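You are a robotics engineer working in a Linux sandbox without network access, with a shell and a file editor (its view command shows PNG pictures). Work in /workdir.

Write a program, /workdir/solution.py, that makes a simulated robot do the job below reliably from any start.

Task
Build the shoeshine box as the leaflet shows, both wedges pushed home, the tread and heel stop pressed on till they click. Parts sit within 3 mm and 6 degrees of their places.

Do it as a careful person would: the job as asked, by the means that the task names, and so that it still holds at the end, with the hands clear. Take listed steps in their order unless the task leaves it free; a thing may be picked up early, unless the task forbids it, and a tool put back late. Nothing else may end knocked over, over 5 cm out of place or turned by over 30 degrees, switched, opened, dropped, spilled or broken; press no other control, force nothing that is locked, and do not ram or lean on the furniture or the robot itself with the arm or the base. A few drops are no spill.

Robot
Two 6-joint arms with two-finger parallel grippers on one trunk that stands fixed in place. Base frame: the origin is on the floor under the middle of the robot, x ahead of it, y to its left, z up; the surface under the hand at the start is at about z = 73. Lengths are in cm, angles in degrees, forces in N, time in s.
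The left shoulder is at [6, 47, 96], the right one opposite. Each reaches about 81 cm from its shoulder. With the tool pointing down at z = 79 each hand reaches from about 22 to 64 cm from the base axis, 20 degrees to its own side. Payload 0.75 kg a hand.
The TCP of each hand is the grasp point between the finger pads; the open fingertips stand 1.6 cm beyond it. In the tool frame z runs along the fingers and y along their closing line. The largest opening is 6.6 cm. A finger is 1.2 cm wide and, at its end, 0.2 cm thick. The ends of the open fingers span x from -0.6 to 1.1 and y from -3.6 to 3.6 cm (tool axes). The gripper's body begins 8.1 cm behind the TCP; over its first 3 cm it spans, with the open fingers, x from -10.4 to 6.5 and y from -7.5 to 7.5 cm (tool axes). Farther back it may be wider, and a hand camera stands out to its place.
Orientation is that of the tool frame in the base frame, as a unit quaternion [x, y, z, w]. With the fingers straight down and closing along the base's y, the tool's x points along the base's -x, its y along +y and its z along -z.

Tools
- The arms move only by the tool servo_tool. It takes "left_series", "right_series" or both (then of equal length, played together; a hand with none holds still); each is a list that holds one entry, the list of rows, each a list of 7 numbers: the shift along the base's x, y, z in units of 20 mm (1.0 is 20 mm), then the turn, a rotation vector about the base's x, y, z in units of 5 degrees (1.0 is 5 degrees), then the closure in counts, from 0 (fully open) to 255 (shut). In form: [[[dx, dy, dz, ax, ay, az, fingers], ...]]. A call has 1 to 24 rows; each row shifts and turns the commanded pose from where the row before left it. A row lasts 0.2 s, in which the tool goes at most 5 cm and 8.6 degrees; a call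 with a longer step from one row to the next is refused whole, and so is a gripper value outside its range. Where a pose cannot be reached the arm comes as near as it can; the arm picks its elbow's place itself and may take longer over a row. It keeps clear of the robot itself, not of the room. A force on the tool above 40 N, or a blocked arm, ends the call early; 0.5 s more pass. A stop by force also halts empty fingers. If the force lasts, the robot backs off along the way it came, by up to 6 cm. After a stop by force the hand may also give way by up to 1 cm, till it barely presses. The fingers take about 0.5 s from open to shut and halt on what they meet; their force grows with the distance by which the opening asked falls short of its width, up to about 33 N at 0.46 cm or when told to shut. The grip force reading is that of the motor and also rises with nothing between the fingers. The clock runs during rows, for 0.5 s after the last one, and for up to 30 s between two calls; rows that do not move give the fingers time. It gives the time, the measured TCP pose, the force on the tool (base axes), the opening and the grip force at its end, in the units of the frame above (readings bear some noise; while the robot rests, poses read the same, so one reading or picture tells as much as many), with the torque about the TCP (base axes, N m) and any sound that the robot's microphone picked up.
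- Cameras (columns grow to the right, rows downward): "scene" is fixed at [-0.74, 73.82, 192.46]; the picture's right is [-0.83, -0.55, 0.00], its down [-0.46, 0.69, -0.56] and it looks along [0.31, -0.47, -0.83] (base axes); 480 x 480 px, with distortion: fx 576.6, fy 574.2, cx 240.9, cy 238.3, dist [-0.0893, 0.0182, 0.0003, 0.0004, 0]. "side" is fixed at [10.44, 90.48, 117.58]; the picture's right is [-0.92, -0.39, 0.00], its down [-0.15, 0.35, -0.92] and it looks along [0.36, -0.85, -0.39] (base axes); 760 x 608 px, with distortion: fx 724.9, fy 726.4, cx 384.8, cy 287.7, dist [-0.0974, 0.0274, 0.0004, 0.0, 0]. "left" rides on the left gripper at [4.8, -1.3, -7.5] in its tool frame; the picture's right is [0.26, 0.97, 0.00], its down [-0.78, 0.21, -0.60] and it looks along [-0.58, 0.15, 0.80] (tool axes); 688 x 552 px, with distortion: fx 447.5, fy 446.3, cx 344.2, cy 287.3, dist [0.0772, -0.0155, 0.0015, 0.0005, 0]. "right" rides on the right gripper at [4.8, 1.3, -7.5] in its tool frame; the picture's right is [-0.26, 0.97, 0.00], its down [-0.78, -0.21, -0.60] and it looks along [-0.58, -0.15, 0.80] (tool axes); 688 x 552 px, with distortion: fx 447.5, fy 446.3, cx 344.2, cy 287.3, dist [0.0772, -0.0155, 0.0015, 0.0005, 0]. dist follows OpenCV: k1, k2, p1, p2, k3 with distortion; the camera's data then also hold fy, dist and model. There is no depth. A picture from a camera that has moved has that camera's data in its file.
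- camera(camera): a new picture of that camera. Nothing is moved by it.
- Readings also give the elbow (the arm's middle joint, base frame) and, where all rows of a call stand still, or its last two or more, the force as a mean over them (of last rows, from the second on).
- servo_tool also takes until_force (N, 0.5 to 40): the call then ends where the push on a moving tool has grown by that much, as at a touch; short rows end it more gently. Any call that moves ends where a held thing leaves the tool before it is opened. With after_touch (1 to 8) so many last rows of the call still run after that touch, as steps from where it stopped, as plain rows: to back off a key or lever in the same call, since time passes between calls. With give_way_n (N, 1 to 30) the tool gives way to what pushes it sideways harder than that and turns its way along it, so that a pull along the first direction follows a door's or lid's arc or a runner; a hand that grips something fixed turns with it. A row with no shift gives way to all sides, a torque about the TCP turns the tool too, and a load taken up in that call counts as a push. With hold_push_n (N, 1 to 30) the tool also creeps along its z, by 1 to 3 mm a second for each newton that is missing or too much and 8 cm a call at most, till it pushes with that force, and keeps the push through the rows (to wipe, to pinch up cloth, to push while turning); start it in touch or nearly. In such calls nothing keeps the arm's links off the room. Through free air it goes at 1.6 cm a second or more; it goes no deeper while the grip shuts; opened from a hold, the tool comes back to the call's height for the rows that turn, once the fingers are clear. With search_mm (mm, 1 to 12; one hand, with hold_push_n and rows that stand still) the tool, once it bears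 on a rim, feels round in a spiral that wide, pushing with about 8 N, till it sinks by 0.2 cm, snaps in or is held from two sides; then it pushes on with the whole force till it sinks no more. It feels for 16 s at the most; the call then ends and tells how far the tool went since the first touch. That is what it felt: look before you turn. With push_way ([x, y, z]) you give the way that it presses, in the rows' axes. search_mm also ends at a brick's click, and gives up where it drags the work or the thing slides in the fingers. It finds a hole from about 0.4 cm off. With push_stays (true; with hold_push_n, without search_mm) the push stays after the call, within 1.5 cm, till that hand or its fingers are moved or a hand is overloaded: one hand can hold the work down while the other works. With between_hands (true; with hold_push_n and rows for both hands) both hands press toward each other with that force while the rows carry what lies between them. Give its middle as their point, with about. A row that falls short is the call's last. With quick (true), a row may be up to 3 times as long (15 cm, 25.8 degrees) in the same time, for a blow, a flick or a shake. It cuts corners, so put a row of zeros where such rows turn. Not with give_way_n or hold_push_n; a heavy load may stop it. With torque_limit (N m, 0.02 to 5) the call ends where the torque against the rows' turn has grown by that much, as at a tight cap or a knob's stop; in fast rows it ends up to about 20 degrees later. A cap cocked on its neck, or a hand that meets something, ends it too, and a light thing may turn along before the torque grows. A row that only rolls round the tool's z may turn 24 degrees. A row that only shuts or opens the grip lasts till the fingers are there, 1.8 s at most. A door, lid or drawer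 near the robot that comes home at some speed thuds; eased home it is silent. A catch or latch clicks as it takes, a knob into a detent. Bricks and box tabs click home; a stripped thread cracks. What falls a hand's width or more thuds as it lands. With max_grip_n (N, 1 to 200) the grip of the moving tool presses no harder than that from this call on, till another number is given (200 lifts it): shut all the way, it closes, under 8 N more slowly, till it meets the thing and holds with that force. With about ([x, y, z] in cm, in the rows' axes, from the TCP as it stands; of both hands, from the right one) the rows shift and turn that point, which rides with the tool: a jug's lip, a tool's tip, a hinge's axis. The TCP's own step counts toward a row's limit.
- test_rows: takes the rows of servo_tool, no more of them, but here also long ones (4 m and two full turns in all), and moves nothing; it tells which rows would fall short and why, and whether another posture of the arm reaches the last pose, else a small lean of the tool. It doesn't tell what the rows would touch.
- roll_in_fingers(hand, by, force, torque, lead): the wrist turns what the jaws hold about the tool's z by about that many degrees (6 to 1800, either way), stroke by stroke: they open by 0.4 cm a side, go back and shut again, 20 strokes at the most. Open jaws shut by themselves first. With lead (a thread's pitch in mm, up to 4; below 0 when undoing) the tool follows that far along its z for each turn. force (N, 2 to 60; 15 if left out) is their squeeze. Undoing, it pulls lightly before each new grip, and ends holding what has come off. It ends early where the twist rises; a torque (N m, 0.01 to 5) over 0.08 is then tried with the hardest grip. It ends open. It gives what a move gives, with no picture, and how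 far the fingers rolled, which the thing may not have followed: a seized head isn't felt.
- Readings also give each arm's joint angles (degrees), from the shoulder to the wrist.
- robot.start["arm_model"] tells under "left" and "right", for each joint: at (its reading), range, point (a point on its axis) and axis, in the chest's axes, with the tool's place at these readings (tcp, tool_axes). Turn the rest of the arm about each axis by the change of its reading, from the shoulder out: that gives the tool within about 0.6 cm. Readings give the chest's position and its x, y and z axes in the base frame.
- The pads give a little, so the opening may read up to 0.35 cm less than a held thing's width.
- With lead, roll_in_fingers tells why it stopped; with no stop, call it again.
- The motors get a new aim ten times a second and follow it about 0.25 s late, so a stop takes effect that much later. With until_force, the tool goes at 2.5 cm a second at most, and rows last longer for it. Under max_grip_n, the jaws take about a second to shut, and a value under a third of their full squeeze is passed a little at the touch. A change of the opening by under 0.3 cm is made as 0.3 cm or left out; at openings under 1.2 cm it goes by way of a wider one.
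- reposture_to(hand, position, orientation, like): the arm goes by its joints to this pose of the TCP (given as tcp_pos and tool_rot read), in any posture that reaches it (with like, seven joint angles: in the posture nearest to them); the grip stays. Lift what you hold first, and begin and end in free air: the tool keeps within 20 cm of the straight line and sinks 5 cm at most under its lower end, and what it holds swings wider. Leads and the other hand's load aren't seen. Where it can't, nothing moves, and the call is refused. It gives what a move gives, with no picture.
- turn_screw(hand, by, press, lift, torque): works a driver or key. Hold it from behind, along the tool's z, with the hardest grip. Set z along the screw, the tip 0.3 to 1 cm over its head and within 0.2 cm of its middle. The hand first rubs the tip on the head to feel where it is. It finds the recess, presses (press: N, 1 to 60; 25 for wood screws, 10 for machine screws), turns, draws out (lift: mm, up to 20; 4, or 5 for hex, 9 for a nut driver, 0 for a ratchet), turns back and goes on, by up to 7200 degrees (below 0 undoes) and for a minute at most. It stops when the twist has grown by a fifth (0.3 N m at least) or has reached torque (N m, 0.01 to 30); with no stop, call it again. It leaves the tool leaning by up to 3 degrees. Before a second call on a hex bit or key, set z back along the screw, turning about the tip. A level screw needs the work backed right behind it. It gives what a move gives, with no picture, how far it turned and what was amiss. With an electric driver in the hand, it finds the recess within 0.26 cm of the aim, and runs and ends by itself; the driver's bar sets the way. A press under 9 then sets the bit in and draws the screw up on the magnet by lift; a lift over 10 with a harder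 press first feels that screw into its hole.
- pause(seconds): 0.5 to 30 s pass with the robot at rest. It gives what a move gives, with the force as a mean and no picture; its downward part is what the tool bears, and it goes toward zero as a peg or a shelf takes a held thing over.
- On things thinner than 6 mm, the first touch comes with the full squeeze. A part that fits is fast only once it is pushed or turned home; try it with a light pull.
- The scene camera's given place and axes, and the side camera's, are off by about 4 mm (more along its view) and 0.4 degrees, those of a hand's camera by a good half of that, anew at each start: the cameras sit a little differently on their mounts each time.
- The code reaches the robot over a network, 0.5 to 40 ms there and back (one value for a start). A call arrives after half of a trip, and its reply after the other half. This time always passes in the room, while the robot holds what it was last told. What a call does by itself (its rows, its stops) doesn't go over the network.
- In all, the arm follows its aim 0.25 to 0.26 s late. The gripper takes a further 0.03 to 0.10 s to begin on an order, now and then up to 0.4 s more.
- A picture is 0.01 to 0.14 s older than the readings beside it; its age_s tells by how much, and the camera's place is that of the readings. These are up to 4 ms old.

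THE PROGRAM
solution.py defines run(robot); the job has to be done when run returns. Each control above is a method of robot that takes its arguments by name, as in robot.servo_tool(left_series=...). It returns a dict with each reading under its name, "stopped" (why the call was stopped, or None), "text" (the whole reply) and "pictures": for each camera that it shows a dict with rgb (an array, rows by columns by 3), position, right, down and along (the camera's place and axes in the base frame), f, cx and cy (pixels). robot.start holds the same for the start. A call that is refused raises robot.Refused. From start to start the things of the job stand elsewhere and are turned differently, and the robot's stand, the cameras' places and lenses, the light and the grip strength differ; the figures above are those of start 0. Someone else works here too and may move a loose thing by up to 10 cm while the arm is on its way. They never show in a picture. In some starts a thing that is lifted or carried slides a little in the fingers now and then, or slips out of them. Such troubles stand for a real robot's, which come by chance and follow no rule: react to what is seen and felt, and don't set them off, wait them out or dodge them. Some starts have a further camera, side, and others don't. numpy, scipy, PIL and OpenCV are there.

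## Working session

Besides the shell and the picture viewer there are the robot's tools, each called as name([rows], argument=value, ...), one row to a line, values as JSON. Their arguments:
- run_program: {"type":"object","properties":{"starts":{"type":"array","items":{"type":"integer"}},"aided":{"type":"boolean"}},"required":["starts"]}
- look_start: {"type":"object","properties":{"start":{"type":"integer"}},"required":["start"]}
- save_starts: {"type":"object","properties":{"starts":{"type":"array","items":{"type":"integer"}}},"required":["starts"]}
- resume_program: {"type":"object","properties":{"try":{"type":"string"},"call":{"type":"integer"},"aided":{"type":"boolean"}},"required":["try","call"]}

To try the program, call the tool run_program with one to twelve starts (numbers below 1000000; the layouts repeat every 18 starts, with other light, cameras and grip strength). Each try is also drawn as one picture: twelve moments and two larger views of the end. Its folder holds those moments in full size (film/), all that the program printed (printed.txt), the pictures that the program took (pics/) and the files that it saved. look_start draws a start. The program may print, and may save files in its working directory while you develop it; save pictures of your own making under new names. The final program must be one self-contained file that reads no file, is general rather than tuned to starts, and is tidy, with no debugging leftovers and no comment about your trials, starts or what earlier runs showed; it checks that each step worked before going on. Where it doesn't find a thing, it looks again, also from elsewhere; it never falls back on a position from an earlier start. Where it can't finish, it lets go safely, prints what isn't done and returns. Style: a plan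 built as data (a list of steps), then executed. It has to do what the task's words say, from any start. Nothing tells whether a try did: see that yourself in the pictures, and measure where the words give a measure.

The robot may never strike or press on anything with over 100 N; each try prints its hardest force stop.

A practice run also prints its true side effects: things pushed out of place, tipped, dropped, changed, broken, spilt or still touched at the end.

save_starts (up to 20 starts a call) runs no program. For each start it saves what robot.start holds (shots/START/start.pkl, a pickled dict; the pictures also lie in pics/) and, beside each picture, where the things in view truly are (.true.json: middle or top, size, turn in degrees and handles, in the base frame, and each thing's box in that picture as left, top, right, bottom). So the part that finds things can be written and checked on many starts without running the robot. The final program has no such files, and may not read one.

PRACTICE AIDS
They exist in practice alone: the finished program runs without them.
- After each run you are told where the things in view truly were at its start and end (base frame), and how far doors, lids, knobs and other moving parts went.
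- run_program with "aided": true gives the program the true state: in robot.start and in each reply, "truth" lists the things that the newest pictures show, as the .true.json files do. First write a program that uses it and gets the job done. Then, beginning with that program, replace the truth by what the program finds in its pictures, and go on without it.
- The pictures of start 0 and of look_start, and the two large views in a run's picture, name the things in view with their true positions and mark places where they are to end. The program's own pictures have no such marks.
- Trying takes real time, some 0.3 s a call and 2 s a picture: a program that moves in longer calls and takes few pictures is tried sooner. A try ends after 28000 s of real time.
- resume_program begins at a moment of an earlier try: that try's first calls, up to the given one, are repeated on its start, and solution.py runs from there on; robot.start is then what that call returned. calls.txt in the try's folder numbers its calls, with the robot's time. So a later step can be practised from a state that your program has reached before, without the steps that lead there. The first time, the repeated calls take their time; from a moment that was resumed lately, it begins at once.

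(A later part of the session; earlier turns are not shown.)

resume_program(try="013_start9", call=56, aided=true)

```text
start 9: the program ran to its end; ended at 278 s after 60 calls; force stops 0; side effects: none; picture: runs/014_start9/film.png
truly, at the start (base frame, cm): box floor middle [48.0, 9.0, 73.8], turned -103.0 degrees; red side board middle [30.5, 39.6, 77.3], turned -86.0 degrees; red side board middle [35.9, 40.0, 77.3], turned -86.0 degrees; divider middle [41.3, 40.3, 77.3], turned -86.0 degrees; divider middle [46.7, 40.7, 77.3], turned -86.0 degrees; end board middle [52.1, 41.0, 83.2], turned -86.0 degrees; end board middle [57.4, 41.4, 83.2], turned -86.0 degrees; bridge board middle [25.3, 6.0, 73.7], turned -88.0 degrees; red wedge middle [34.6, -26.1, 73.8], turned -106.0 degrees; pillar middle [35.4, -13.4, 75.8], turned 41.0 degrees; red wedge middle [34.8, -35.0, 73.8], turned 60.0 degrees; pillar middle [57.4, -10.0, 75.8], turned 42.0 degrees; footrest middle [27.5, -29.0, 73.6], turned -90.0 degrees; brass heel stop middle [54.7, -23.3, 75.1], turned 149.0 degrees; rubber tread middle [34.4, -5.1, 73.8], turned -1.0 degrees; board stand middle [44.0, 40.5, 74.6], turned -86.0 degrees
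truly, at the end (base frame, cm): box floor middle [48.0, 9.0, 73.8], turned -103.0 degrees; red side board middle [30.5, 39.6, 77.3], turned -86.0 degrees; red side board middle [35.9, 40.0, 77.3], turned -86.0 degrees; divider middle [41.3, 40.3, 77.3], turned -86.0 degrees; divider middle [46.7, 40.7, 77.3], turned -86.0 degrees; end board middle [52.1, 41.0, 83.2], turned -86.0 degrees; end board middle [57.4, 41.4, 83.2], turned -86.0 degrees; bridge board middle [27.4, 6.1, 73.7], turned -88.0 degrees; red wedge middle [34.6, -26.1, 73.8], turned -106.0 degrees; pillar middle [27.1, -15.0, 75.8], turned 40.0 degrees; red wedge middle [34.8, -35.0, 73.8], turned 60.0 degrees; pillar middle [57.4, -10.0, 75.8], turned 42.0 degrees; footrest middle [27.5, -29.0, 73.6], turned -90.0 degrees; brass heel stop middle [54.7, -23.3, 75.1], turned 149.0 degrees; rubber tread middle [34.4, -5.1, 73.8], turned -1.0 degrees; timer knob middle [29.5, 63.0, 73.9], turned -40.0 degrees
```

```bash
cd /workdir; cat runs/014_start9/out.txt | cut -c1-220
```

```text
  57 ==== checkpoint lay the floor ready clock 111.4 cpu 1
  65    hint floor 0.82 [ 0.    0.07 -0.05]
  65 site 6.15 [41.  4.] 91.0 from [47.94  9.09] -102.5 to -89.0 False
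  72    hint bridge 0.86 [-0.05  0.1   0.01]
  72  rake bridge right [2.2  0.09 0.  ]
  90    hint bridge 0.86 [-0.07 -0.01  0.02]
  90 site 6.88 [41.  3.] 86.0 from [47.94  9.09] -102.5 to -94.0 False
  90 move aside tread [34.32 -5.11 73.65]
 101    hint tread 0.71 [0.04 0.07 0.01]
 101    found tread 0.71 [34.36 -5.04 73.65] [-0. -0.  1.]
 101  direct inf stop 4.94 [ 45.29 -23.53  75.39]
 101  grasp right tread 0.04 4.4 [-0. -0. -1.] [ 0. -0. -1.] [ 30.82  37.29  92.42   1.31  51.1  -87.52]
 104   fit tread 1 views 1 seen 82 support 0.85 [-0.03 -0.08  0.02  0.06  0.08 -0.05]
 111   at grasp [ 0.06 -0.02 -0.02 -0.11 -0.11 -0.02]
 112   closed 3.42 4.4 [ 0.07 -0.01  0.   -0.11 -0.11 -0.02]
lay the floor ready: the fingers missed the tread
 114 Traceback (most recent call last):
  File "solution.py", line 1876, in bring_within_reach
    pick_up(shop, part, transfer, place)
    ~~~~~~~^^^^^^^^^^^^^^^^^^^^^^^^^^^^^
  File "solution.py", line 1722, in pick_up
    shop.take(transfer.arm, part, transfer.grasp)
    ~~~~~~~~~^^^^^^^^^^^^^^^^^^^^^^^^^^^^^^^^^^^^
  File "solution.py", line 1652, in take
    self.reach_for(arm, thing, grasp)
    ~~~~~~~~~~~~~~^^^^^^^^^^^^^^^^^^^
  File "solution.py", line 1646, in reach_for
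    raise Trouble(f"the fingers missed the {thing.kind.name}")
<run_path>.Trouble: the fingers missed the tread

 114 ==== checkpoint end clock 270.9 cpu 22
NOT DONE ['lay the floor ready', 'put in the end board no. 1', 'put in the end board no. 2', 'put in the side board no. 1', 'put in the side board no. 2', 'put in the divider no. 1', 'put in the divider no. 2', 'put in t
```

```bash
cd /workdir; ls runs/014_start9 runs/014_start9/film; cat > /tmp/t.py <<'E'
exec(open('dev/lab.py').read())
L=readlog('runs/014_start9/log.pkl')
for i,(n,kw,r) in enumerate(L):
    if i+56>=104 and i+56<=114: print(i+56,n,r.get('right_opening'),r.get('right_finger_force'),r.get('right_wrist_force'),r.get('right_tcp_pos'),[ (t['centre'],t['yaw'],t.get('tilt')) for t in r.get('truth',[]) if 'tread' in t['name']])
print(L[112-56][2]['text'].split('truth')[0][-600:])
print([t for t in L[104-56][2]['truth'] if 'tread' in t['name']])
E
python /tmp/t.py
```

```text
runs/014_start9:
calls.txt
ck114.pkl
ck57.pkl
film
film.png
log.pkl
out.txt
pics
printed.txt
solution.py

runs/014_start9/film:
00_0s.png
01_22s.png
02_40s.png
03_62s.png
04_89s.png
05_103s.png
06_124s.png
07_141s.png
08_174s.png
09_205s.png
10_234s.png
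11_278s.png
104 camera None None None None [([34.4, -5.1, 73.8], -1.0, 0)]
105 servo_tool 6.0 0.2 [-1.3, -1.8, -1.9] [33.86, -5.12, 80.08] [([34.4, -5.1, 73.8], -1.0, 0)]
106 servo_tool 6.0 0.1 [1.0, 0.6, -0.3] [33.85, -5.1, 78.43] [([34.4, -5.1, 73.8], -1.0, 0)]
107 servo_tool 6.0 0.0 [-3.5, -5.0, -1.2] [33.86, -5.18, 78.42] [([34.4, -5.1, 73.8], -1.0, 0)]
108 servo_tool 6.0 0.0 [-5.0, -7.0, -0.9] [33.89, -5.16, 78.39] [([34.4, -5.1, 73.8], -1.0, 0)]
109 servo_tool 6.0 0.1 [0.8, 0.6, -1.9] [34.06, -5.07, 78.36] [([34.4, -5.1, 73.8], -1.0, 0)]
110 servo_tool 6.0 0.1 [-2.1, -2.6, -1.0] [33.96, -5.12, 76.04] [([34.4, -5.1, 73.8], -1.0, 0)]
111 servo_tool 6.0 0.1 [-4.7, -6.1, -1.5] [34.06, -5.06, 75.58] [([34.4, -5.1, 73.8], -1.0, 0)]
112 servo_tool 3.42 30.0 [-0.4, -1.2, 0.0] [34.07, -5.05, 75.6] [([34.4, -5.1, 73.8], -1.0, 0)]
113 servo_tool 6.0 0.1 [-0.4, -0.8, -1.1] [34.08, -5.04, 75.61] [([34.4, -5.1, 73.8], -1.0, 0)]
114 servo_tool 6.0 0.2 [6.1, 9.8, -1.9] [34.15, -5.03, 80.01] [([34.4, -5.1, 73.8], -1.0, 0)]
e: 0.0
left_joint angles: [-4.8, -25.2, 0.0, 110.2, -0.1, 89.9, 0.3]
left_elbow: [-1.41, 46.39, 125.7]
right_tcp_pos: [34.07, -5.05, 75.6]
right_tool_rot: [1.0, -0.026, -0.012, 0.0]
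right_wrist_force: [-0.4, -1.2, 0.0]
right_mean force: [-1.08, -1.68, -0.15]
right_torque: [0.06, 0.06, -0.07]
right_opening: 3.42
right_finger_force: 30.0
right_joint angles: [55.7, 46.4, 0.0, 77.6, 1.4, 56.7, -122.1]
right_elbow: [20.6, -25.6, 112.39]
right joints allow a turn about the tool's z of: [290.0, -50.0]
chest position: [-0.01, -0.0, 95.99]
chest axes: [[1.0, 0.0, 0.0], [0.0, 1.0, 0.0], [0.0, 0.0, 1.0]]
[{'name': 'rubber tread', 'centre': [34.4, -5.1, 73.8], 'size': [6.2, 4.4, 1.6], 'yaw': -1.0, 'tilt': 0, 'foot_top_z': [73.0, 74.6]}]
```

View /workdir/runs/014_start9/film.png

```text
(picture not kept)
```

```bash
cd /workdir; python - <<'E'
p='src/50_workshop.py'; s=open(p).read()
s=s.replace("""        arm.grip = grasp
        if not -0.45 < arm.opening - grasp.width < 0.25:""","""        arm.grip, arm.squeezed = grasp, arm.opening
        if not -SQUASH.get(thing.kind, 0.45) < arm.opening - grasp.width < 0.25:""")
s=s.replace("""        if arm.opening < arm.grip.width - 0.6:
            raise""","""        if arm.slipped:
            raise""")
s=s.replace("if arm.held and arm.opening < arm.grip.width - 0.6:","if arm.held and arm.slipped:")
s=s.replace("PART_KINDS = (BRIDGE, FOOTREST, SIDE, DIVIDER, END, *SMALL_KINDS)\n","PART_KINDS = (BRIDGE, FOOTREST, SIDE, DIVIDER, END, *SMALL_KINDS)\nSQUASH = {TREAD: 1.5}\n")
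open(p,'w').write(s)
p='src/30_motion.py'; s=open(p).read()
s=s.replace("self.held = self.grasp = self.grip = None","self.held = self.grasp = self.grip = self.squeezed = None")
s=s.replace("""    def solve(self, tool):
        return self.linkage.solve(tool)
""","""    @property
    def slipped(self):
        return self.opening < max(self.squeezed - 0.7, self.squeezed / 2)

    def solve(self, tool):
        return self.linkage.solve(tool)
""")
open(p,'w').write(s)
E
bash dev/b.sh "RESUME=('014_start9',114)\nPATIENCE=1"
```

```text
(no output)
```

resume_program(try="014_start9", call=114, aided=true)

```text
start 9: the program ran to its end; ended at 1138 s after 393 calls; force stops 0; side effects: none; picture: runs/015_start9/film.png
truly, at the start (base frame, cm): box floor middle [48.0, 9.0, 73.8], turned -103.0 degrees; red side board middle [30.5, 39.6, 77.3], turned -86.0 degrees; red side board middle [35.9, 40.0, 77.3], turned -86.0 degrees; divider middle [41.3, 40.3, 77.3], turned -86.0 degrees; divider middle [46.7, 40.7, 77.3], turned -86.0 degrees; end board middle [52.1, 41.0, 83.2], turned -86.0 degrees; end board middle [57.4, 41.4, 83.2], turned -86.0 degrees; bridge board middle [25.3, 6.0, 73.7], turned -88.0 degrees; red wedge middle [34.6, -26.1, 73.8], turned -106.0 degrees; pillar middle [35.4, -13.4, 75.8], turned 41.0 degrees; red wedge middle [34.8, -35.0, 73.8], turned 60.0 degrees; pillar middle [57.4, -10.0, 75.8], turned 42.0 degrees; footrest middle [27.5, -29.0, 73.6], turned -90.0 degrees; brass heel stop middle [54.7, -23.3, 75.1], turned 149.0 degrees; rubber tread middle [34.4, -5.1, 73.8], turned -1.0 degrees; board stand middle [44.0, 40.5, 74.6], turned -86.0 degrees
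truly, at the end (base frame, cm): box floor middle [42.6, 3.8, 73.8], turned -91.0 degrees; red side board middle [26.7, 40.1, 75.2], turned -87.0 degrees; red side board middle [48.7, 3.7, 78.2], turned 88.0 degrees; divider middle [41.3, 40.3, 77.3], turned -86.0 degrees; divider middle [46.7, 40.7, 77.3], turned -86.0 degrees; end board middle [42.9, 15.3, 82.9], turned 179.0 degrees; end board middle [42.3, -7.6, 82.9], turned 179.0 degrees; bridge board middle [27.4, 6.1, 73.7], turned -88.0 degrees; red wedge middle [34.6, -26.1, 73.8], turned -106.0 degrees; pillar middle [27.1, -15.0, 75.8], turned 40.0 degrees; red wedge middle [34.8, -35.0, 73.8], turned 60.0 degrees; pillar middle [57.4, -10.0, 75.8], turned 42.0 degrees; footrest middle [27.5, -29.0, 73.6], turned -90.0 degrees; brass heel stop middle [54.7, -23.3, 75.1], turned 150.0 degrees; rubber tread middle [45.3, -23.6, 75.4], turned -61.0 degrees; timer knob middle [29.5, 63.0, 73.9], turned -40.0 degrees
```

```bash
cd /workdir; cat runs/015_start9/out.txt | cut -c1-200
```

```text
 115 ==== checkpoint lay the floor ready clock 271.9 cpu 1
 125    hint floor 0.87 [-0.02 -0.04 -0.02]
 125 site 6.88 [41.  3.] 86.0 from [47.92  9.04] -102.56 to -94.0 False
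 125 move aside tread [34.33 -5.12 73.67]
 136    hint tread 0.76 [0.03 0.07 0.01]
 136    found tread 0.77 [34.36 -5.05 73.66] [-0. -0.  1.]
 136  direct inf stop 4.94 [ 45.29 -23.53  75.39]
 136  grasp right tread 0.04 4.4 [-0. -0. -1.] [ 0. -0. -1.] [ 30.82  37.29  92.42   1.31  51.1  -87.52]
 139   fit tread 1 views 1 seen 89 support 0.86 [-0.03 -0.03  0.01  0.03  0.08 -0.07]
 144   at grasp [-0.03  0.05  0.01 -0.14  0.08 -0.05]
 145   closed 3.46 4.4 [-0.01  0.06  0.02 -0.14 -0.03 -0.05]
 149   fit tread 1 views 1 seen 66 support 0.35 [ 0.02 -0.04  0.02  0.26  0.15  0.01]
 161    hint tread 0.75 [ 0.02 -0.07 -0.07]
 161    found tread 0.75 [ 45.3  -23.6   75.28] [ 0.   -0.01  1.  ]
 161 site 5.38 [41.  3.] 86.0 from [47.92  9.04] -102.56 to -94.0 False
 161  drag left 0.11 13 [-0.   -0.   -1.   50.98 21.76 75.18]
 163   fit floor 1 views 1 seen 90 support 0.96 [-0.02  0.05  0.01 -0.01  0.04  0.02]
 169   at grasp [ 0.02  0.01 -0.02  0.06  0.03 -0.02]
 170   closed 1.82 1.84 [ 0.03  0.06 -0.01  0.08  0.15 -0.13]
 181    hint floor 0.81 [ 0.21 -0.18 -0.07]
 181 site 3.27 [42.5  3.9] 88.63 from [42.5  3.9] -91.37 to -91.37 False
 181 ==== checkpoint put in the end board no. 1 clock 436.8 cpu 20
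 190    hint end board 0.78 [-0.05 -0.    0.05]
 190  grasp left end board 3.9 3.0 [ 0.61  0.04 -0.79] [-0.01 -0.61 -0.79] [ 48.77  46.92  53.6   31.05  53.28 123.49]
 193   fit end board 1 views 1 seen 81 support 0.79 [ 0.01 -0.06 -0.02 -0.03  0.01 -0.03]
 198   at grasp [ 0.05 -0.15  0.   -0.15 -0.13 -0.49]
 199   closed 2.93 3.0 [ 0.06  0.02 -0.01  0.05 -0.05 -0.05]
 212   fit floor 1 views 3 seen 228 support 0.71 [ 0.01  0.03 -0.05  0.01  0.04 -0.09]
 212   fit end board 1 views 3 seen 295 support 0.80 [ 0.23 -0.23  0.02 -0.55 -0.81  0.22]
 212   fit floor 1 views 3 seen 219 support 0.71 [ 0.01 -0.01 -0.01  0.    0.17  0.02]
 212   fit end board 1 views 3 seen 295 support 0.80 [-0.   -0.   -0.01  0.    0.02  0.02]
 212   seen 3.19 [-0.42 -0.11 -0.06 -0.42 -0.21  0.06]
 234   fit floor 1 views 9 seen 989 support 0.72 [ 0.03 -0.04  0.    0.04  0.14  0.08]
 234   fit end board 1 views 9 seen 906 support 0.73 [-0.02 -0.02 -0.01  0.01  0.1   0.04]
 234   fit floor 1 views 9 seen 977 support 0.73 [-0.01 -0.    0.01  0.02  0.07  0.03]
 234   fit end board 1 views 9 seen 906 support 0.73 [-0.   -0.   -0.   -0.    0.    0.01]
 234   seen 1.76 [ 0.04 -0.03  0.    0.04 -0.05 -0.  ]
 234   mouth 1.76 [ 0.04 -0.03  0.    0.04 -0.05 -0.  ]
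 235   pecked 1.25 [-0.04  0.42 -0.01 -0.04  0.39  0.01] [8.1, -9.1, 1.5]
 245   fit floor 1 views 3 seen 226 support 0.81 [-0.03 -0.02 -0.01  0.03 -0.01  0.08]
 245   fit end board 1 views 3 seen 277 support 0.66 [-0.01  0.35  0.03  1.22  0.05 -0.04]
 245   fit floor 1 views 3 seen 226 support 0.79 [-0.   -0.   -0.    0.04 -0.04  0.04]
 245   fit end board 1 views 3 seen 276 support 0.65 [-0.    0.01 -0.    0.03  0.01 -0.01]
 245   seen 1.77 [ 0.06 -0.43  0.01  0.06 -0.4  -0.01]
 250   mouth 1.48 [-0.03 -0.06  0.01 -0.03 -0.09 -0.01]
 251   pecked 0.9 [-0.09  0.17 -0.01 -0.09  0.17  0.01] [10.7, -10.8, -0.9]
 262   fit floor 1 views 3 seen 262 support 0.79 [-0.01  0.    0.01  0.   -0.01 -0.08]
 262   fit end board 1 views 3 seen 310 support 0.72 [-0.04  0.04 -0.05  0.23  0.13  0.02]
 262   fit floor 1 views 3 seen 260 support 0.80 [ 0.   -0.    0.    0.04 -0.06 -0.01]
 262   fit end board 1 views 3 seen 309 support 0.74 [-0.  0. -0.  0.  0. -0.]
 262   seen 1.8 [ 0.02  0.08 -0.01  0.02  0.06  0.01]
 267   mouth 1.6 [ 0.15  0.1  -0.01  0.15  0.12  0.01]
 268   pecked 1.26 [ 0.    0.14 -0.01  0.    0.16  0.01] [-2.8, 2.4, 0.0]
 274   fit floor 1 views 3 seen 228 support 0.79 [ 0.01  0.03  0.   -0.06  0.01 -0.02]
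 274   fit end board 1 views 3 seen 367 support 0.74 [-0.04  0.02 -0.   -0.01  0.12 -0.05]
 274   fit floor 1 views 3 seen 245 support 0.80 [-0.01 -0.03  0.   -0.14  0.13 -0.02]
 274   fit end board 1 views 3 seen 367 support 0.74 [ 0.    0.01 -0.01  0.01 -0.02 -0.03]
 274   seen 1.52 [-0.08 -0.05  0.01 -0.08 -0.02 -0.01]
 274   mouth 1.52 [-0.08 -0.05  0.01 -0.08 -0.02 -0.01]
 275   pecked 0.37 [-0.05 -0.07  0.03 -0.05 -0.1  -0.03] [12.4, -13.4, -1.6]
 276   pushed 0.09 [-0.03  0.08  0.01 -0.03  0.08 -0.01] [-11.1, 12.8, -2.8] []
 277   pushed 0.01 [-0.08  0.21 -0.01 -0.08  0.2   0.01] [1.1, -2.6, 0.2] []
 289   fit floor 1 views 4 seen 240 support 0.92 [ 0.01  0.07 -0.01  0.01  0.01  0.09]
 289   fit end board 1 views 4 seen 445 support 0.72 [-0.03  0.17  0.11  0.38  0.07  0.19]
 289   fit end board 1 views 4 seen 443 support 0.72 [ 0.01  0.   -0.01  0.   -0.04 -0.02]
 289  MISFIT end board [-0.01  0.13  0.14 -0.01  0.13  0.15] [ 0.08  0.08 -0.  ]
 289 ==== checkpoint put in the end board no. 2 clock 670.9 cpu 30
 298    hint end board 0.77 [-0.06  0.02  0.04]
 298  grasp left end board 0.0 1.2 [-0.  0. -1.] [ 0.  0. -1.] [40.42 29.7  78.35  0.63 71.13 37.7 ]
 300   fit end board 1 views 1 seen 87 support 0.76 [-0.01  0.01 -0.02 -0.03  0.05  0.02]
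 305   at grasp [ 0.07  0.06 -0.04  0.05 -0.08 -0.16]
 306   closed 1.18 1.2 [ 0.07  0.02 -0.03  0.05 -0.08 -0.08]
 317   fit end board 2 views 3 seen 217 support 0.95 [-0.03 -0.07  0.01 -0.   -0.11 -0.03]
 317   fit end board 1 views 3 seen 318 support 0.72 [ 0.   -0.18  0.04 -0.39  0.28  0.17]
 317   fit floor 1 views 3 seen 219 support 0.97 [ 0.    0.02 -0.01 -0.04 -0.24 -0.13]
 317   fit end board 1 views 3 seen 316 support 0.72 [ 0.01 -0.    0.01  0.03 -0.06 -0.02]
 317   seen 3.31 [-0.12  0.21  0.   -0.12  0.16 -0.  ]
 336   fit end board 2 views 9 seen 544 support 0.92 [ 0.02 -0.02 -0.01  0.02  0.03  0.07]
 336   fit end board 1 views 9 seen 981 support 0.73 [-0.   -0.03 -0.01 -0.05 -0.02  0.08]
 336   fit floor 1 views 9 seen 540 support 0.93 [ 0.   -0.   -0.    0.05  0.02  0.06]
 336   fit end board 1 views 9 seen 981 support 0.73 [-0.   -0.    0.    0.03 -0.02  0.01]
 336   seen 1.72 [-0.16  0.04 -0.03 -0.16  0.07  0.03]
 339   mouth 1.72 [ 0.    0.02 -0.01  0.    0.01  0.01]
 340   pecked 0.6 [ 0.13 -0.01  0.01  0.13 -0.   -0.01] [-3.9, 3.4, -5.0]
 341   pushed 0.12 [-0.    0.   -0.01 -0.    0.01  0.01] [2.4, -3.3, 2.9] []
 342   pushed 0.13 [-0.07  0.1  -0.01 -0.07  0.11  0.01] [-3.5, 2.9, -0.9] []
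 343   pushed 0.16 [-0.18  0.14 -0.03 -0.18  0.15  0.03] [-0.1, 0.9, 1.9] []
 353   fit end board 2 views 4 seen 129 support 0.80 [-0.02  0.01  0.   -0.   -0.04 -0.09]
 353   fit end board 1 views 4 seen 385 support 0.75 [-0.11  0.14 -0.03  0.48  0.51 -0.06]
 353   fit end board 1 views 4 seen 388 support 0.77 [-0.    0.01 -0.    0.03  0.01 -0.03]
 353  MISFIT end board [-0.05 -0.    0.15 -0.05  0.01  0.14] [-0.06 -0.09 -0.06]
 353 ==== checkpoint put in the side board no. 1 clock 793.9 cpu 35
 360    hint side board 0.83 [0.   0.01 0.02]
 360  grasp left side board 1.29 0.9 [-0.03  0.38 -0.92] [-0.01 -0.38 -0.92] [ 39.61  52.65  56.73  21.35  57.17 -62.4 ]
 363   fit side board 1 views 1 seen 112 support 0.90 [-0.01 -0.03 -0.01  0.02 -0.02 -0.05]
 368   at grasp [ 0.04 -0.09  0.02 -0.24  0.08 -0.16]
 369   closed 0.84 0.9 [ 0.05 -0.09  0.02 -0.24 -0.08 -0.2 ]
 383   fit end board 3 views 3 seen 528 support 0.69 [ 0.02  0.05 -0.03  0.01  0.06  0.02]
 383   fit side board 1 views 3 seen 325 support 0.75 [ 0.07 -0.26  0.01  0.16 -0.24  0.34]
 383   fit end board 1 views 3 seen 171 support 0.66 [-0.05 -0.04  0.02  0.    0.04  0.11]
 383   fit end board 1 views 3 seen 136 support 0.69 [ 0.01  0.05  0.    0.27 -0.04  0.03]
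 383   fit side board 1 views 3 seen 325 support 0.75 [ 0.   -0.01 -0.02 -0.04  0.03 -0.03]
 383   seen 9.0 [-0.13 -0.25  0.07 -0.13 -0.54 -0.07]
 402   fit end board 3 views 9 seen 1618 support 0.69 [-0.03 -0.    0.   -0.05  0.09  0.06]
 402   fit side board 1 views 9 seen 977 support 0.75 [ 0.06  0.01 -0.   -0.05 -0.3  -0.05]
 402   fit end board 1 views 9 seen 346 support 0.70 [-0.01 -0.01  0.03 -0.02 -0.08  0.16]
 402   fit end board 1 views 9 seen 745 support 0.62 [-0.    0.   -0.   -0.03 -0.01 -0.09]
 402   fit side board 1 views 9 seen 978 support 0.76 [ 0.01 -0.   -0.01 -0.02 -0.11  0.01]
 402   seen 3.91 [ 0.05 -0.21 -0.04  0.05 -0.13  0.04]
 407   mouth 3.86 [ 0.04 -0.01 -0.04  0.04  0.06  0.04]
 408   pecked 2.52 [ 0.05  0.01  0.02  0.05  0.03 -0.02] [11.6, -9.6, -1.4]
 409   pushed 1.27 [ 0.05 -0.    0.05  0.05  0.05 -0.05] [6.7, -4.4, -3.0] []
 410   pushed 0.06 [ 0.04  0.02  0.03  0.04  0.07 -0.03] [2.3, -2.3, -3.8] []
 411   pushed -0.08 [-0.03 -0.04 -0.02 -0.03  0.04  0.02] [-1.4, 0.8, -1.0] []
 424   fit end board 3 views 4 seen 676 support 0.72 [-0.08  0.    0.01  0.01  0.1  -0.02]
 424   fit side board 1 views 4 seen 514 support 0.73 [-0.05 -0.02 -0.08 -0.08  0.39 -0.05]
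 424   fit side board 1 views 4 seen 452 support 0.76 [-0.01  0.01 -0.01  0.12  0.06  0.06]
 424  MISFIT side board [-0.02 -0.08 -0.14 -0.02  0.02 -0.19] [ 0.46 -0.12 -0.25]
 424 ==== checkpoint put in the side board no. 2 clock 955.0 cpu 42
 433    hint side board 0.81 [ 0.01  0.02 -0.01]
 433  grasp left side board 0.61 0.9 [-0.02  0.26 -0.97] [-0.01 -0.26 -0.97] [ 50.86  37.05  85.44  13.85  45.92 129.99]
 435   fit side board 1 views 1 seen 130 support 0.90 [ 0.    0.01  0.03  0.01  0.01 -0.05]
 442   at grasp [ 0.03  0.    0.02  0.08 -0.01  0.19]
 443   closed 0.84 0.9 [ 0.06  0.    0.02  0.16 -0.1   0.18]
put in the side board no. 2: the left arm stopped: stopped in row 6 (left hand): the held thing left the tool; the commanded pose is now the measured one
 453 Traceback (most recent call last):
  File "solution.py", line 2160, in enter
    self.shop.travel(arm, self.tool_at(joint.clear))
    ~~~~~~~~~~~~~~~~^^^^^^^^^^^^^^^^^^^^^^^^^^^^^^^^
  File "solution.py", line 1494, in travel
    if not (self.go(arm, goal, 1, elbow_room) or (self.go(self.rig.other(arm), PARK) and self.go(arm, goal, 1))):
                                                                                         ~~~~~~~^^^^^^^^^^^^^^
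  File "solution.py", line 1486, in go
    self.rig.follow(arm, path, dwell)
    ~~~~~~~~~~~~~~~^^^^^^^^^^^^^^^^^^
  File "solution.py", line 1166, in follow
    raise Trouble(f"the {arm.side} arm stopped: {short}")
<run_path>.Trouble: the left arm stopped: stopped in row 6 (left hand): the held thing left the tool; the commanded pose is now the measured one

 453 ==== checkpoint put in the side board no. 2 clock 1031.1 cpu 46
 507    hint side board 0.78 [ 0.05  0.02 -0.02]
 507    stock [('side board', np.float64(0.82), 486), ('end board', np.float64(0.79), 376), ('end board', np.float64(0.75), 491), ('floor', np.float64(0.86), 677)]
 507    hint divider 0.93 [ 0.    0.01 -0.02]
 507    stock [('divider', np.float64(0.95), 272), ('divider', np.float64(0.9), 255)]
 507    hint bridge 0.9 [ 0.01 -0.05 -0.03]
 507    hint fittings board 0.8 [ 0.    0.01 -0.03]
 507    hint footrest 0.85 [-0.    0.02 -0.02]
 507    hint side board -0.38 [-0.24 -0.01  0.02]
 507    found side board 0.45 None None
 507    hint wedge 0.92 [-0.    0.01  0.03]
 507    hint wedge 0.92 [0.   0.01 0.02]
 507    hint pillar 0.73 [ 0.02 -0.01 -0.06]
 507    found pillar 0.73 [ 57.44 -10.04  75.64] [-0.   -0.01  1.  ]
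 507    hint pillar 0.03 [-0.07  0.09 -0.  ]
 507    found pillar 0.66 [ 27.11 -15.04  75.72] [-0.  0.  1.]
 507    hint heel stop 0.62 [-0.01  0.01 -0.01]
 507    found heel stop 0.68 [ 55.03 -23.51  74.25] [-0. -0.  1.]
 507    hint tread 0.92 [-0.01  0.03  0.03]
 507 ==== checkpoint put in the side board no. 2 clock 1138.3 cpu 87
put in the side board no. 2: the side board is not found
 507 Traceback (most recent call last):
  File "solution.py", line 2354, in execute
    step.do(shop)
    ~~~~~~~^^^^^^
  File "solution.py", line 2318, in <lambda>
    lambda shop, seat=seat: mount(shop, kind, seat),
                            ~~~~~^^^^^^^^^^^^^^^^^^
  File "solution.py", line 2215, in mount
    part = min(shop.needed(kind), key=lambda thing: min(best_transfer(shop, thing, pose, shifts).cost, 50)
               ~~~~~~~~~~~^^^^^^
  File "solution.py", line 1477, in needed
    raise Trouble(f"the {kind.name} is not found")
<run_path>.Trouble: the side board is not found

 507 ==== checkpoint end clock 1138.3 cpu 87
NOT DONE ['put in the side board no. 2', 'put in the divider no. 1', 'put in the divider no. 2', 'put in the bridge', 'put in the wedge no. 1', 'put in the wedge no. 2', 'push the wedges home', 'put i
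```

```bash
cd /workdir; cat > /tmp/t.py <<'E'
exec(open('dev/lab.py').read())
L=readlog('runs/015_start9/log.pkl')
for i,(n,kw,r) in enumerate(L):
    if i+114>=442 and i+114<=456: print(i+114,n,{k:len(v[0]) for k,v in kw.items() if 'series' in k},r.get('clock'),r.get('left_opening'),r.get('left_finger_force'),r.get('left_wrist_force'),r.get('left_tcp_pos'),r.get('stopped'),[ (t['centre'],t['yaw'],t.get('tilt')) for t in r.get('truth',[]) if 'side' in t['name']][:1])
print(L[451-114][2]['text'].split('truth')[0][-300:])
print([k for k in set(k for n,kw,r in L for k in r)])
print([t for t in L[-1][2]['truth'] if 'side' in t['name']])
shop,_=restore('runs/015_start9/ck507.pkl')
V=runviews('015_start9',shop.rig.calibration,114)
ks=[k for k in V if k>453 and V[k].side=='left']
sheet([V[k].rgb[::-1,::-1,::-1] for k in ks[:6]],3,0.7)
E
python /tmp/t.py
```

```text
442 servo_tool {'left_series': 5} 994.5 2.58 0.0 [-2.8, 1.6, -0.2] [30.39, 39.04, 79.85] None [([30.5, 39.6, 77.3], -86.0, 0)]
443 servo_tool {'left_series': 2} 995.6 0.84 31.9 [0.8, -1.2, 0.8] [30.41, 39.04, 79.85] None [([30.6, 39.6, 77.3], -86.0, 1)]
444 servo_tool {'left_series': 6} 997.4 0.84 31.9 [0.6, -1.1, -5.5] [30.31, 39.08, 80.71] None [([30.5, 39.7, 78.1], -86.0, 1)]
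445 servo_tool {'left_series': 8} 999.5 0.84 31.7 [4.8, -3.0, -4.3] [30.36, 39.02, 84.03] None [([30.5, 39.6, 81.5], -86.0, 0)]
446 servo_tool {'right_series': 24} 1005.0 0.84 32.4 [4.5, -2.6, -4.8] [30.32, 39.05, 84.06] None [([30.5, 39.6, 81.5], -86.0, 0)]
447 servo_tool {'right_series': 24} 1010.3 0.84 31.9 [2.7, -1.4, -3.7] [30.31, 39.06, 84.07] None [([30.5, 39.6, 81.5], -86.0, 0)]
448 servo_tool {'right_series': 4} 1011.6 0.84 32.1 [2.6, -2.1, -4.2] [30.31, 39.06, 84.08] None [([30.5, 39.6, 81.6], -86.0, 0)]
449 servo_tool {'left_series': 24} 1013.9 0.0 24.8 [3.3, -1.0, 0.7] [28.68, 38.75, 91.2] stopped in row 6 (left hand): the held thing left the tool; the commanded pose is now the measured one [([26.7, 40.1, 75.2], -87.0, 58)]
450 servo_tool {'left_series': 24} 1019.3 0.0 25.2 [-8.0, 5.9, -0.5] [31.68, 27.12, 90.97] None [([26.7, 40.1, 75.2], -87.0, 58)]
451 servo_tool {'left_series': 24} 1024.7 0.0 25.1 [-7.4, 6.6, 1.3] [34.34, 15.39, 90.62] None [([26.7, 40.1, 75.2], -87.0, 58)]
452 servo_tool {'left_series': 24} 1030.0 0.0 25.4 [-8.6, 11.0, -0.2] [36.97, 4.15, 90.11] None [([26.7, 40.1, 75.2], -87.0, 58)]
453 servo_tool {'left_series': 2} 1031.1 0.0 25.0 [3.6, -3.6, 0.9] [37.0, 4.1, 90.13] None [([26.7, 40.1, 75.2], -87.0, 58)]
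454 servo_tool {'left_series': 24} 1036.5 0.0 25.1 [9.4, -1.7, 2.7] [36.79, 42.85, 107.14] None [([26.7, 40.1, 75.2], -87.0, 58)]
455 servo_tool {'left_series': 7} 1038.4 0.0 25.2 [5.9, -0.6, 1.5] [30.8, 49.1, 108.67] None [([26.7, 40.1, 75.2], -87.0, 58)]
456 reposture_to {} 1039.2 0.0 24.5 [-0.5, 0.4, 0.2] [30.79, 49.13, 108.67] None [([26.7, 40.1, 75.2], -87.0, 58)]
pening: 6.57
right_finger_force: 0.0
right_joint angles: [-5.4, -25.2, 0.0, 109.2, 0.0, 90.4, -0.7]
right_elbow: [-1.31, -46.32, 125.7]
left joints allow a turn about the tool's z of: [240.0, -100.0]
chest position: [-0.01, -0.0, 95.99]
chest axes: [[1.0, 0.0, 0.0], [0.0, 1.0, 0.0], [0.0, 0.0, 1.0]]
['right_tool_rot', 'right_tcp_pos', "left joints allow a turn about the tool's z of", 'text', 'right_wrist_force', 'stopped', 'left_opening', 'arm_model', 'clock', 'right_torque', 'left_mean force', 'left_wrist_force', 'left_torque', "right joints allow a turn about the tool's z of", 'stopped in row 6 (left hand)', 'left_joint angles', 'left_tool_rot', 'left_finger_force', 'chest axes', 'truth', 'left_tcp_pos', 'right_mean force', 'right_elbow', 'taken', 'right_joint angles', 'right_finger_force', 'pictures', 'right_opening', 'left_elbow', 'chest position']
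[{'name': 'red side board', 'centre': [26.7, 40.1, 75.2], 'size': [28.0, 0.9, 7.0], 'yaw': -87.0, 'tilt': 58, 'foot_top_z': [73.0, 77.5]}, {'name': 'red side board', 'centre': [48.7, 3.7, 78.2], 'size': [28.0, 0.9, 7.0], 'yaw': 88.0, 'tilt': 0, 'foot_top_z': [74.7, 81.7]}]
```

View /tmp/a.png

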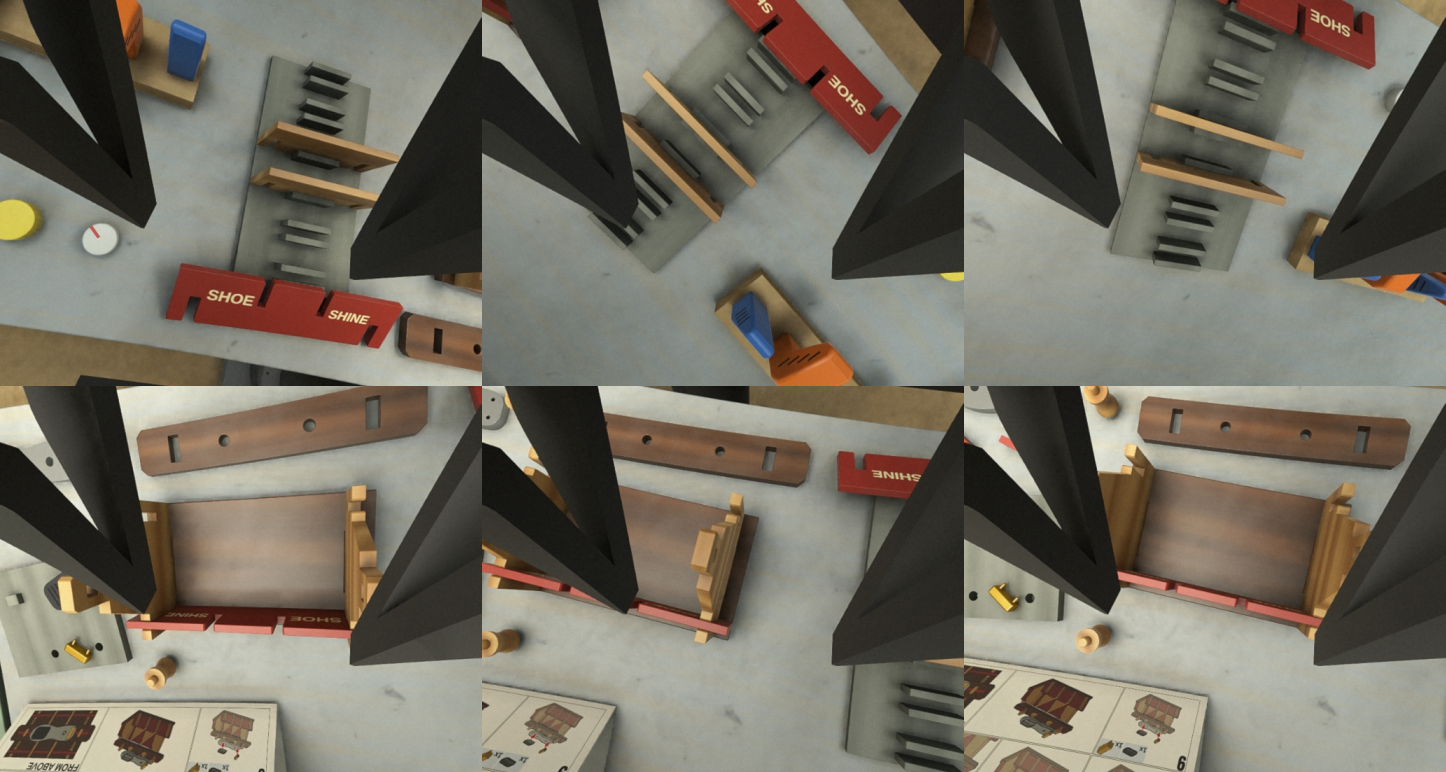

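```bash
cd /workdir; python - <<'E'
p='src/60_assembly.py'; s=open(p).read()
s=s.replace("""        arm, joint, views = self.arm, self.joint, []
        self.shop.travel(arm, self.tool_at(joint.clear))
        views = self.watch([], 2, 0.22)
""","""        arm, joint = self.arm, self.joint
        views = self.watch([], 2, 0.22)
""")
s=s.replace("""    def run(self):
        try:
            self.enter()
            self.push_in()
        except Trouble:
            self.rig.slide(self.arm, self.tool_at(self.joint.clear), 0.8)
            raise
""","""    def run(self):
        self.shop.travel(self.arm, self.tool_at(self.joint.clear))
        try:
            self.enter()
            self.push_in()
        except Trouble:
            self.rig.slide(self.arm, self.tool_at(self.joint.clear), 0.8)
            raise
""")
s=s.replace('''    for group, pose in zip(groups, before):''','''    for group, pose in zip(groups, before):''')
open(p,'w').write(s)
p='src/50_workshop.py'; s=open(p).read()
s=s.replace("""        for group, pose in zip(groups, before):
            note("  fit", group.things[0].kind.name, len(group.things), "views", len(views), "seen %d support %.2f" % (
                group.seen, group.support), twist_to(pose, group.things[0].pose))
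""","""        note("  fit", len(views), *["| %s %d %d %.2f %s" % (g.things[0].kind.name, len(g.things), g.seen, g.support, twist_to(p, g.things[0].pose)) for g, p in zip(groups, before)])
""")
open(p,'w').write(s)
E
bash dev/b.sh "PATIENCE=1"
```

```text
(no output)
```

run_program(starts=[7,17], aided=true)

```text
start 7: the program ran to its end; ended at 1912 s after 926 calls; force stops 0; side effects: none; picture: runs/016_start7/film.png
truly, at the start (base frame, cm): box floor middle [46.3, -1.5, 73.8], turned -101.0 degrees; red side board middle [27.4, 33.6, 77.3], turned -107.0 degrees; red side board middle [32.5, 32.0, 77.3], turned -107.0 degrees; divider middle [37.7, 30.4, 77.3], turned -107.0 degrees; divider middle [42.9, 28.8, 77.3], turned -107.0 degrees; end board middle [48.0, 27.3, 83.2], turned -107.0 degrees; end board middle [53.2, 25.7, 83.2], turned -107.0 degrees; bridge board middle [27.7, -4.0, 73.7], turned -87.0 degrees; red wedge middle [31.8, -46.7, 73.8], turned 135.0 degrees; pillar middle [31.2, -25.0, 75.8], turned 79.0 degrees; red wedge middle [29.8, -37.5, 73.8], turned -108.0 degrees; pillar middle [54.8, -22.3, 75.8], turned -68.0 degrees; footrest middle [23.7, -34.9, 73.6], turned 89.0 degrees; brass heel stop middle [43.5, -13.0, 75.4], turned -151.0 degrees; rubber tread middle [37.3, 1.4, 74.6], turned 36.0 degrees; board stand middle [40.3, 29.6, 74.6], turned -107.0 degrees
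truly, at the end (base frame, cm): box floor middle [42.1, 1.1, 73.8], turned -90.0 degrees; red side board middle [35.9, 1.1, 78.2], turned 90.0 degrees; red side board middle [48.3, 1.0, 78.2], turned 90.0 degrees; divider middle [42.1, 4.9, 78.2], turned 180.0 degrees; divider middle [42.1, -2.7, 78.2], turned 0.0 degrees; end board middle [42.1, 12.6, 83.0], turned 0.0 degrees; end board middle [42.0, -10.4, 83.0], turned 180.0 degrees; bridge board middle [42.1, 1.1, 88.9], turned -90.0 degrees; red wedge middle [42.0, -10.5, 90.4], turned -91.0 degrees; pillar middle [31.2, -25.0, 75.8], turned 79.0 degrees; red wedge middle [39.2, 18.3, 73.4], turned -171.0 degrees; pillar middle [54.8, -22.3, 75.8], turned -68.0 degrees; footrest middle [23.7, -34.9, 73.6], turned 89.0 degrees; brass heel stop middle [43.9, -21.0, 73.7], turned 89.0 degrees; rubber tread middle [42.3, -31.6, 75.4], turned -90.0 degrees; fittings board middle [46.5, -36.0, 74.2], turned -90.0 degrees

start 17: the program ran to its end; ended at 2304 s after 1087 calls; force stops 0; side effects: none; picture: runs/016_start17/film.png
truly, at the start (base frame, cm): box floor middle [45.2, 8.3, 73.8], turned 102.0 degrees; red side board middle [24.9, 36.9, 77.3], turned -94.0 degrees; red side board middle [30.3, 36.5, 77.3], turned -94.0 degrees; divider middle [35.7, 36.2, 77.3], turned -94.0 degrees; divider middle [41.1, 35.8, 77.3], turned -94.0 degrees; end board middle [46.5, 35.4, 83.2], turned -94.0 degrees; end board middle [51.8, 35.1, 83.2], turned -94.0 degrees; bridge board middle [26.1, -1.1, 73.7], turned -88.0 degrees; red wedge middle [44.5, -10.3, 73.8], turned -175.0 degrees; pillar middle [48.0, -15.3, 75.8], turned -39.0 degrees; red wedge middle [33.3, -12.0, 73.8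], turned 76.0 degrees; pillar middle [53.9, -12.1, 75.8], turned -167.0 degrees; footrest middle [27.0, -31.5, 73.6], turned -90.0 degrees; brass heel stop middle [32.9, -17.8, 73.7], turned 74.0 degrees; rubber tread middle [25.9, -23.7, 74.6], turned 63.0 degrees; board stand middle [38.4, 36.0, 74.6], turned -94.0 degrees
truly, at the end (base frame, cm): box floor middle [31.5, 47.6, 76.5], turned 87.0 degrees; red side board middle [25.4, 48.5, 80.9], turned 86.0 degrees; red side board middle [37.8, 47.7, 80.8], turned 86.0 degrees; divider middle [31.8, 51.9, 80.5], turned 177.0 degrees; divider middle [31.3, 44.4, 81.2], turned -3.0 degrees; end board middle [32.3, 60.2, 84.4], turned -3.0 degrees; end board middle [30.9, 37.3, 86.8], turned 177.0 degrees; bridge board middle [31.7, 49.6, 91.5], turned -93.0 degrees; red wedge middle [31.0, 38.0, 94.2], turned -92.0 degrees; pillar middle [48.0, -15.3, 75.8], turned -39.0 degrees; red wedge middle [33.3, 95.8, 73.5], turned -97.0 degrees; pillar middle [53.9, -12.1, 75.8], turned -167.0 degrees; footrest middle [27.0, -31.5, 73.6], turned -90.0 degrees; brass heel stop middle [34.6, -19.4, 73.7], turned 161.0 degrees; rubber tread middle [25.9, -23.7, 74.6], turned 63.0 degrees; timer knob middle [29.5, 58.1, 73.9], turned -37.0 degrees
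```

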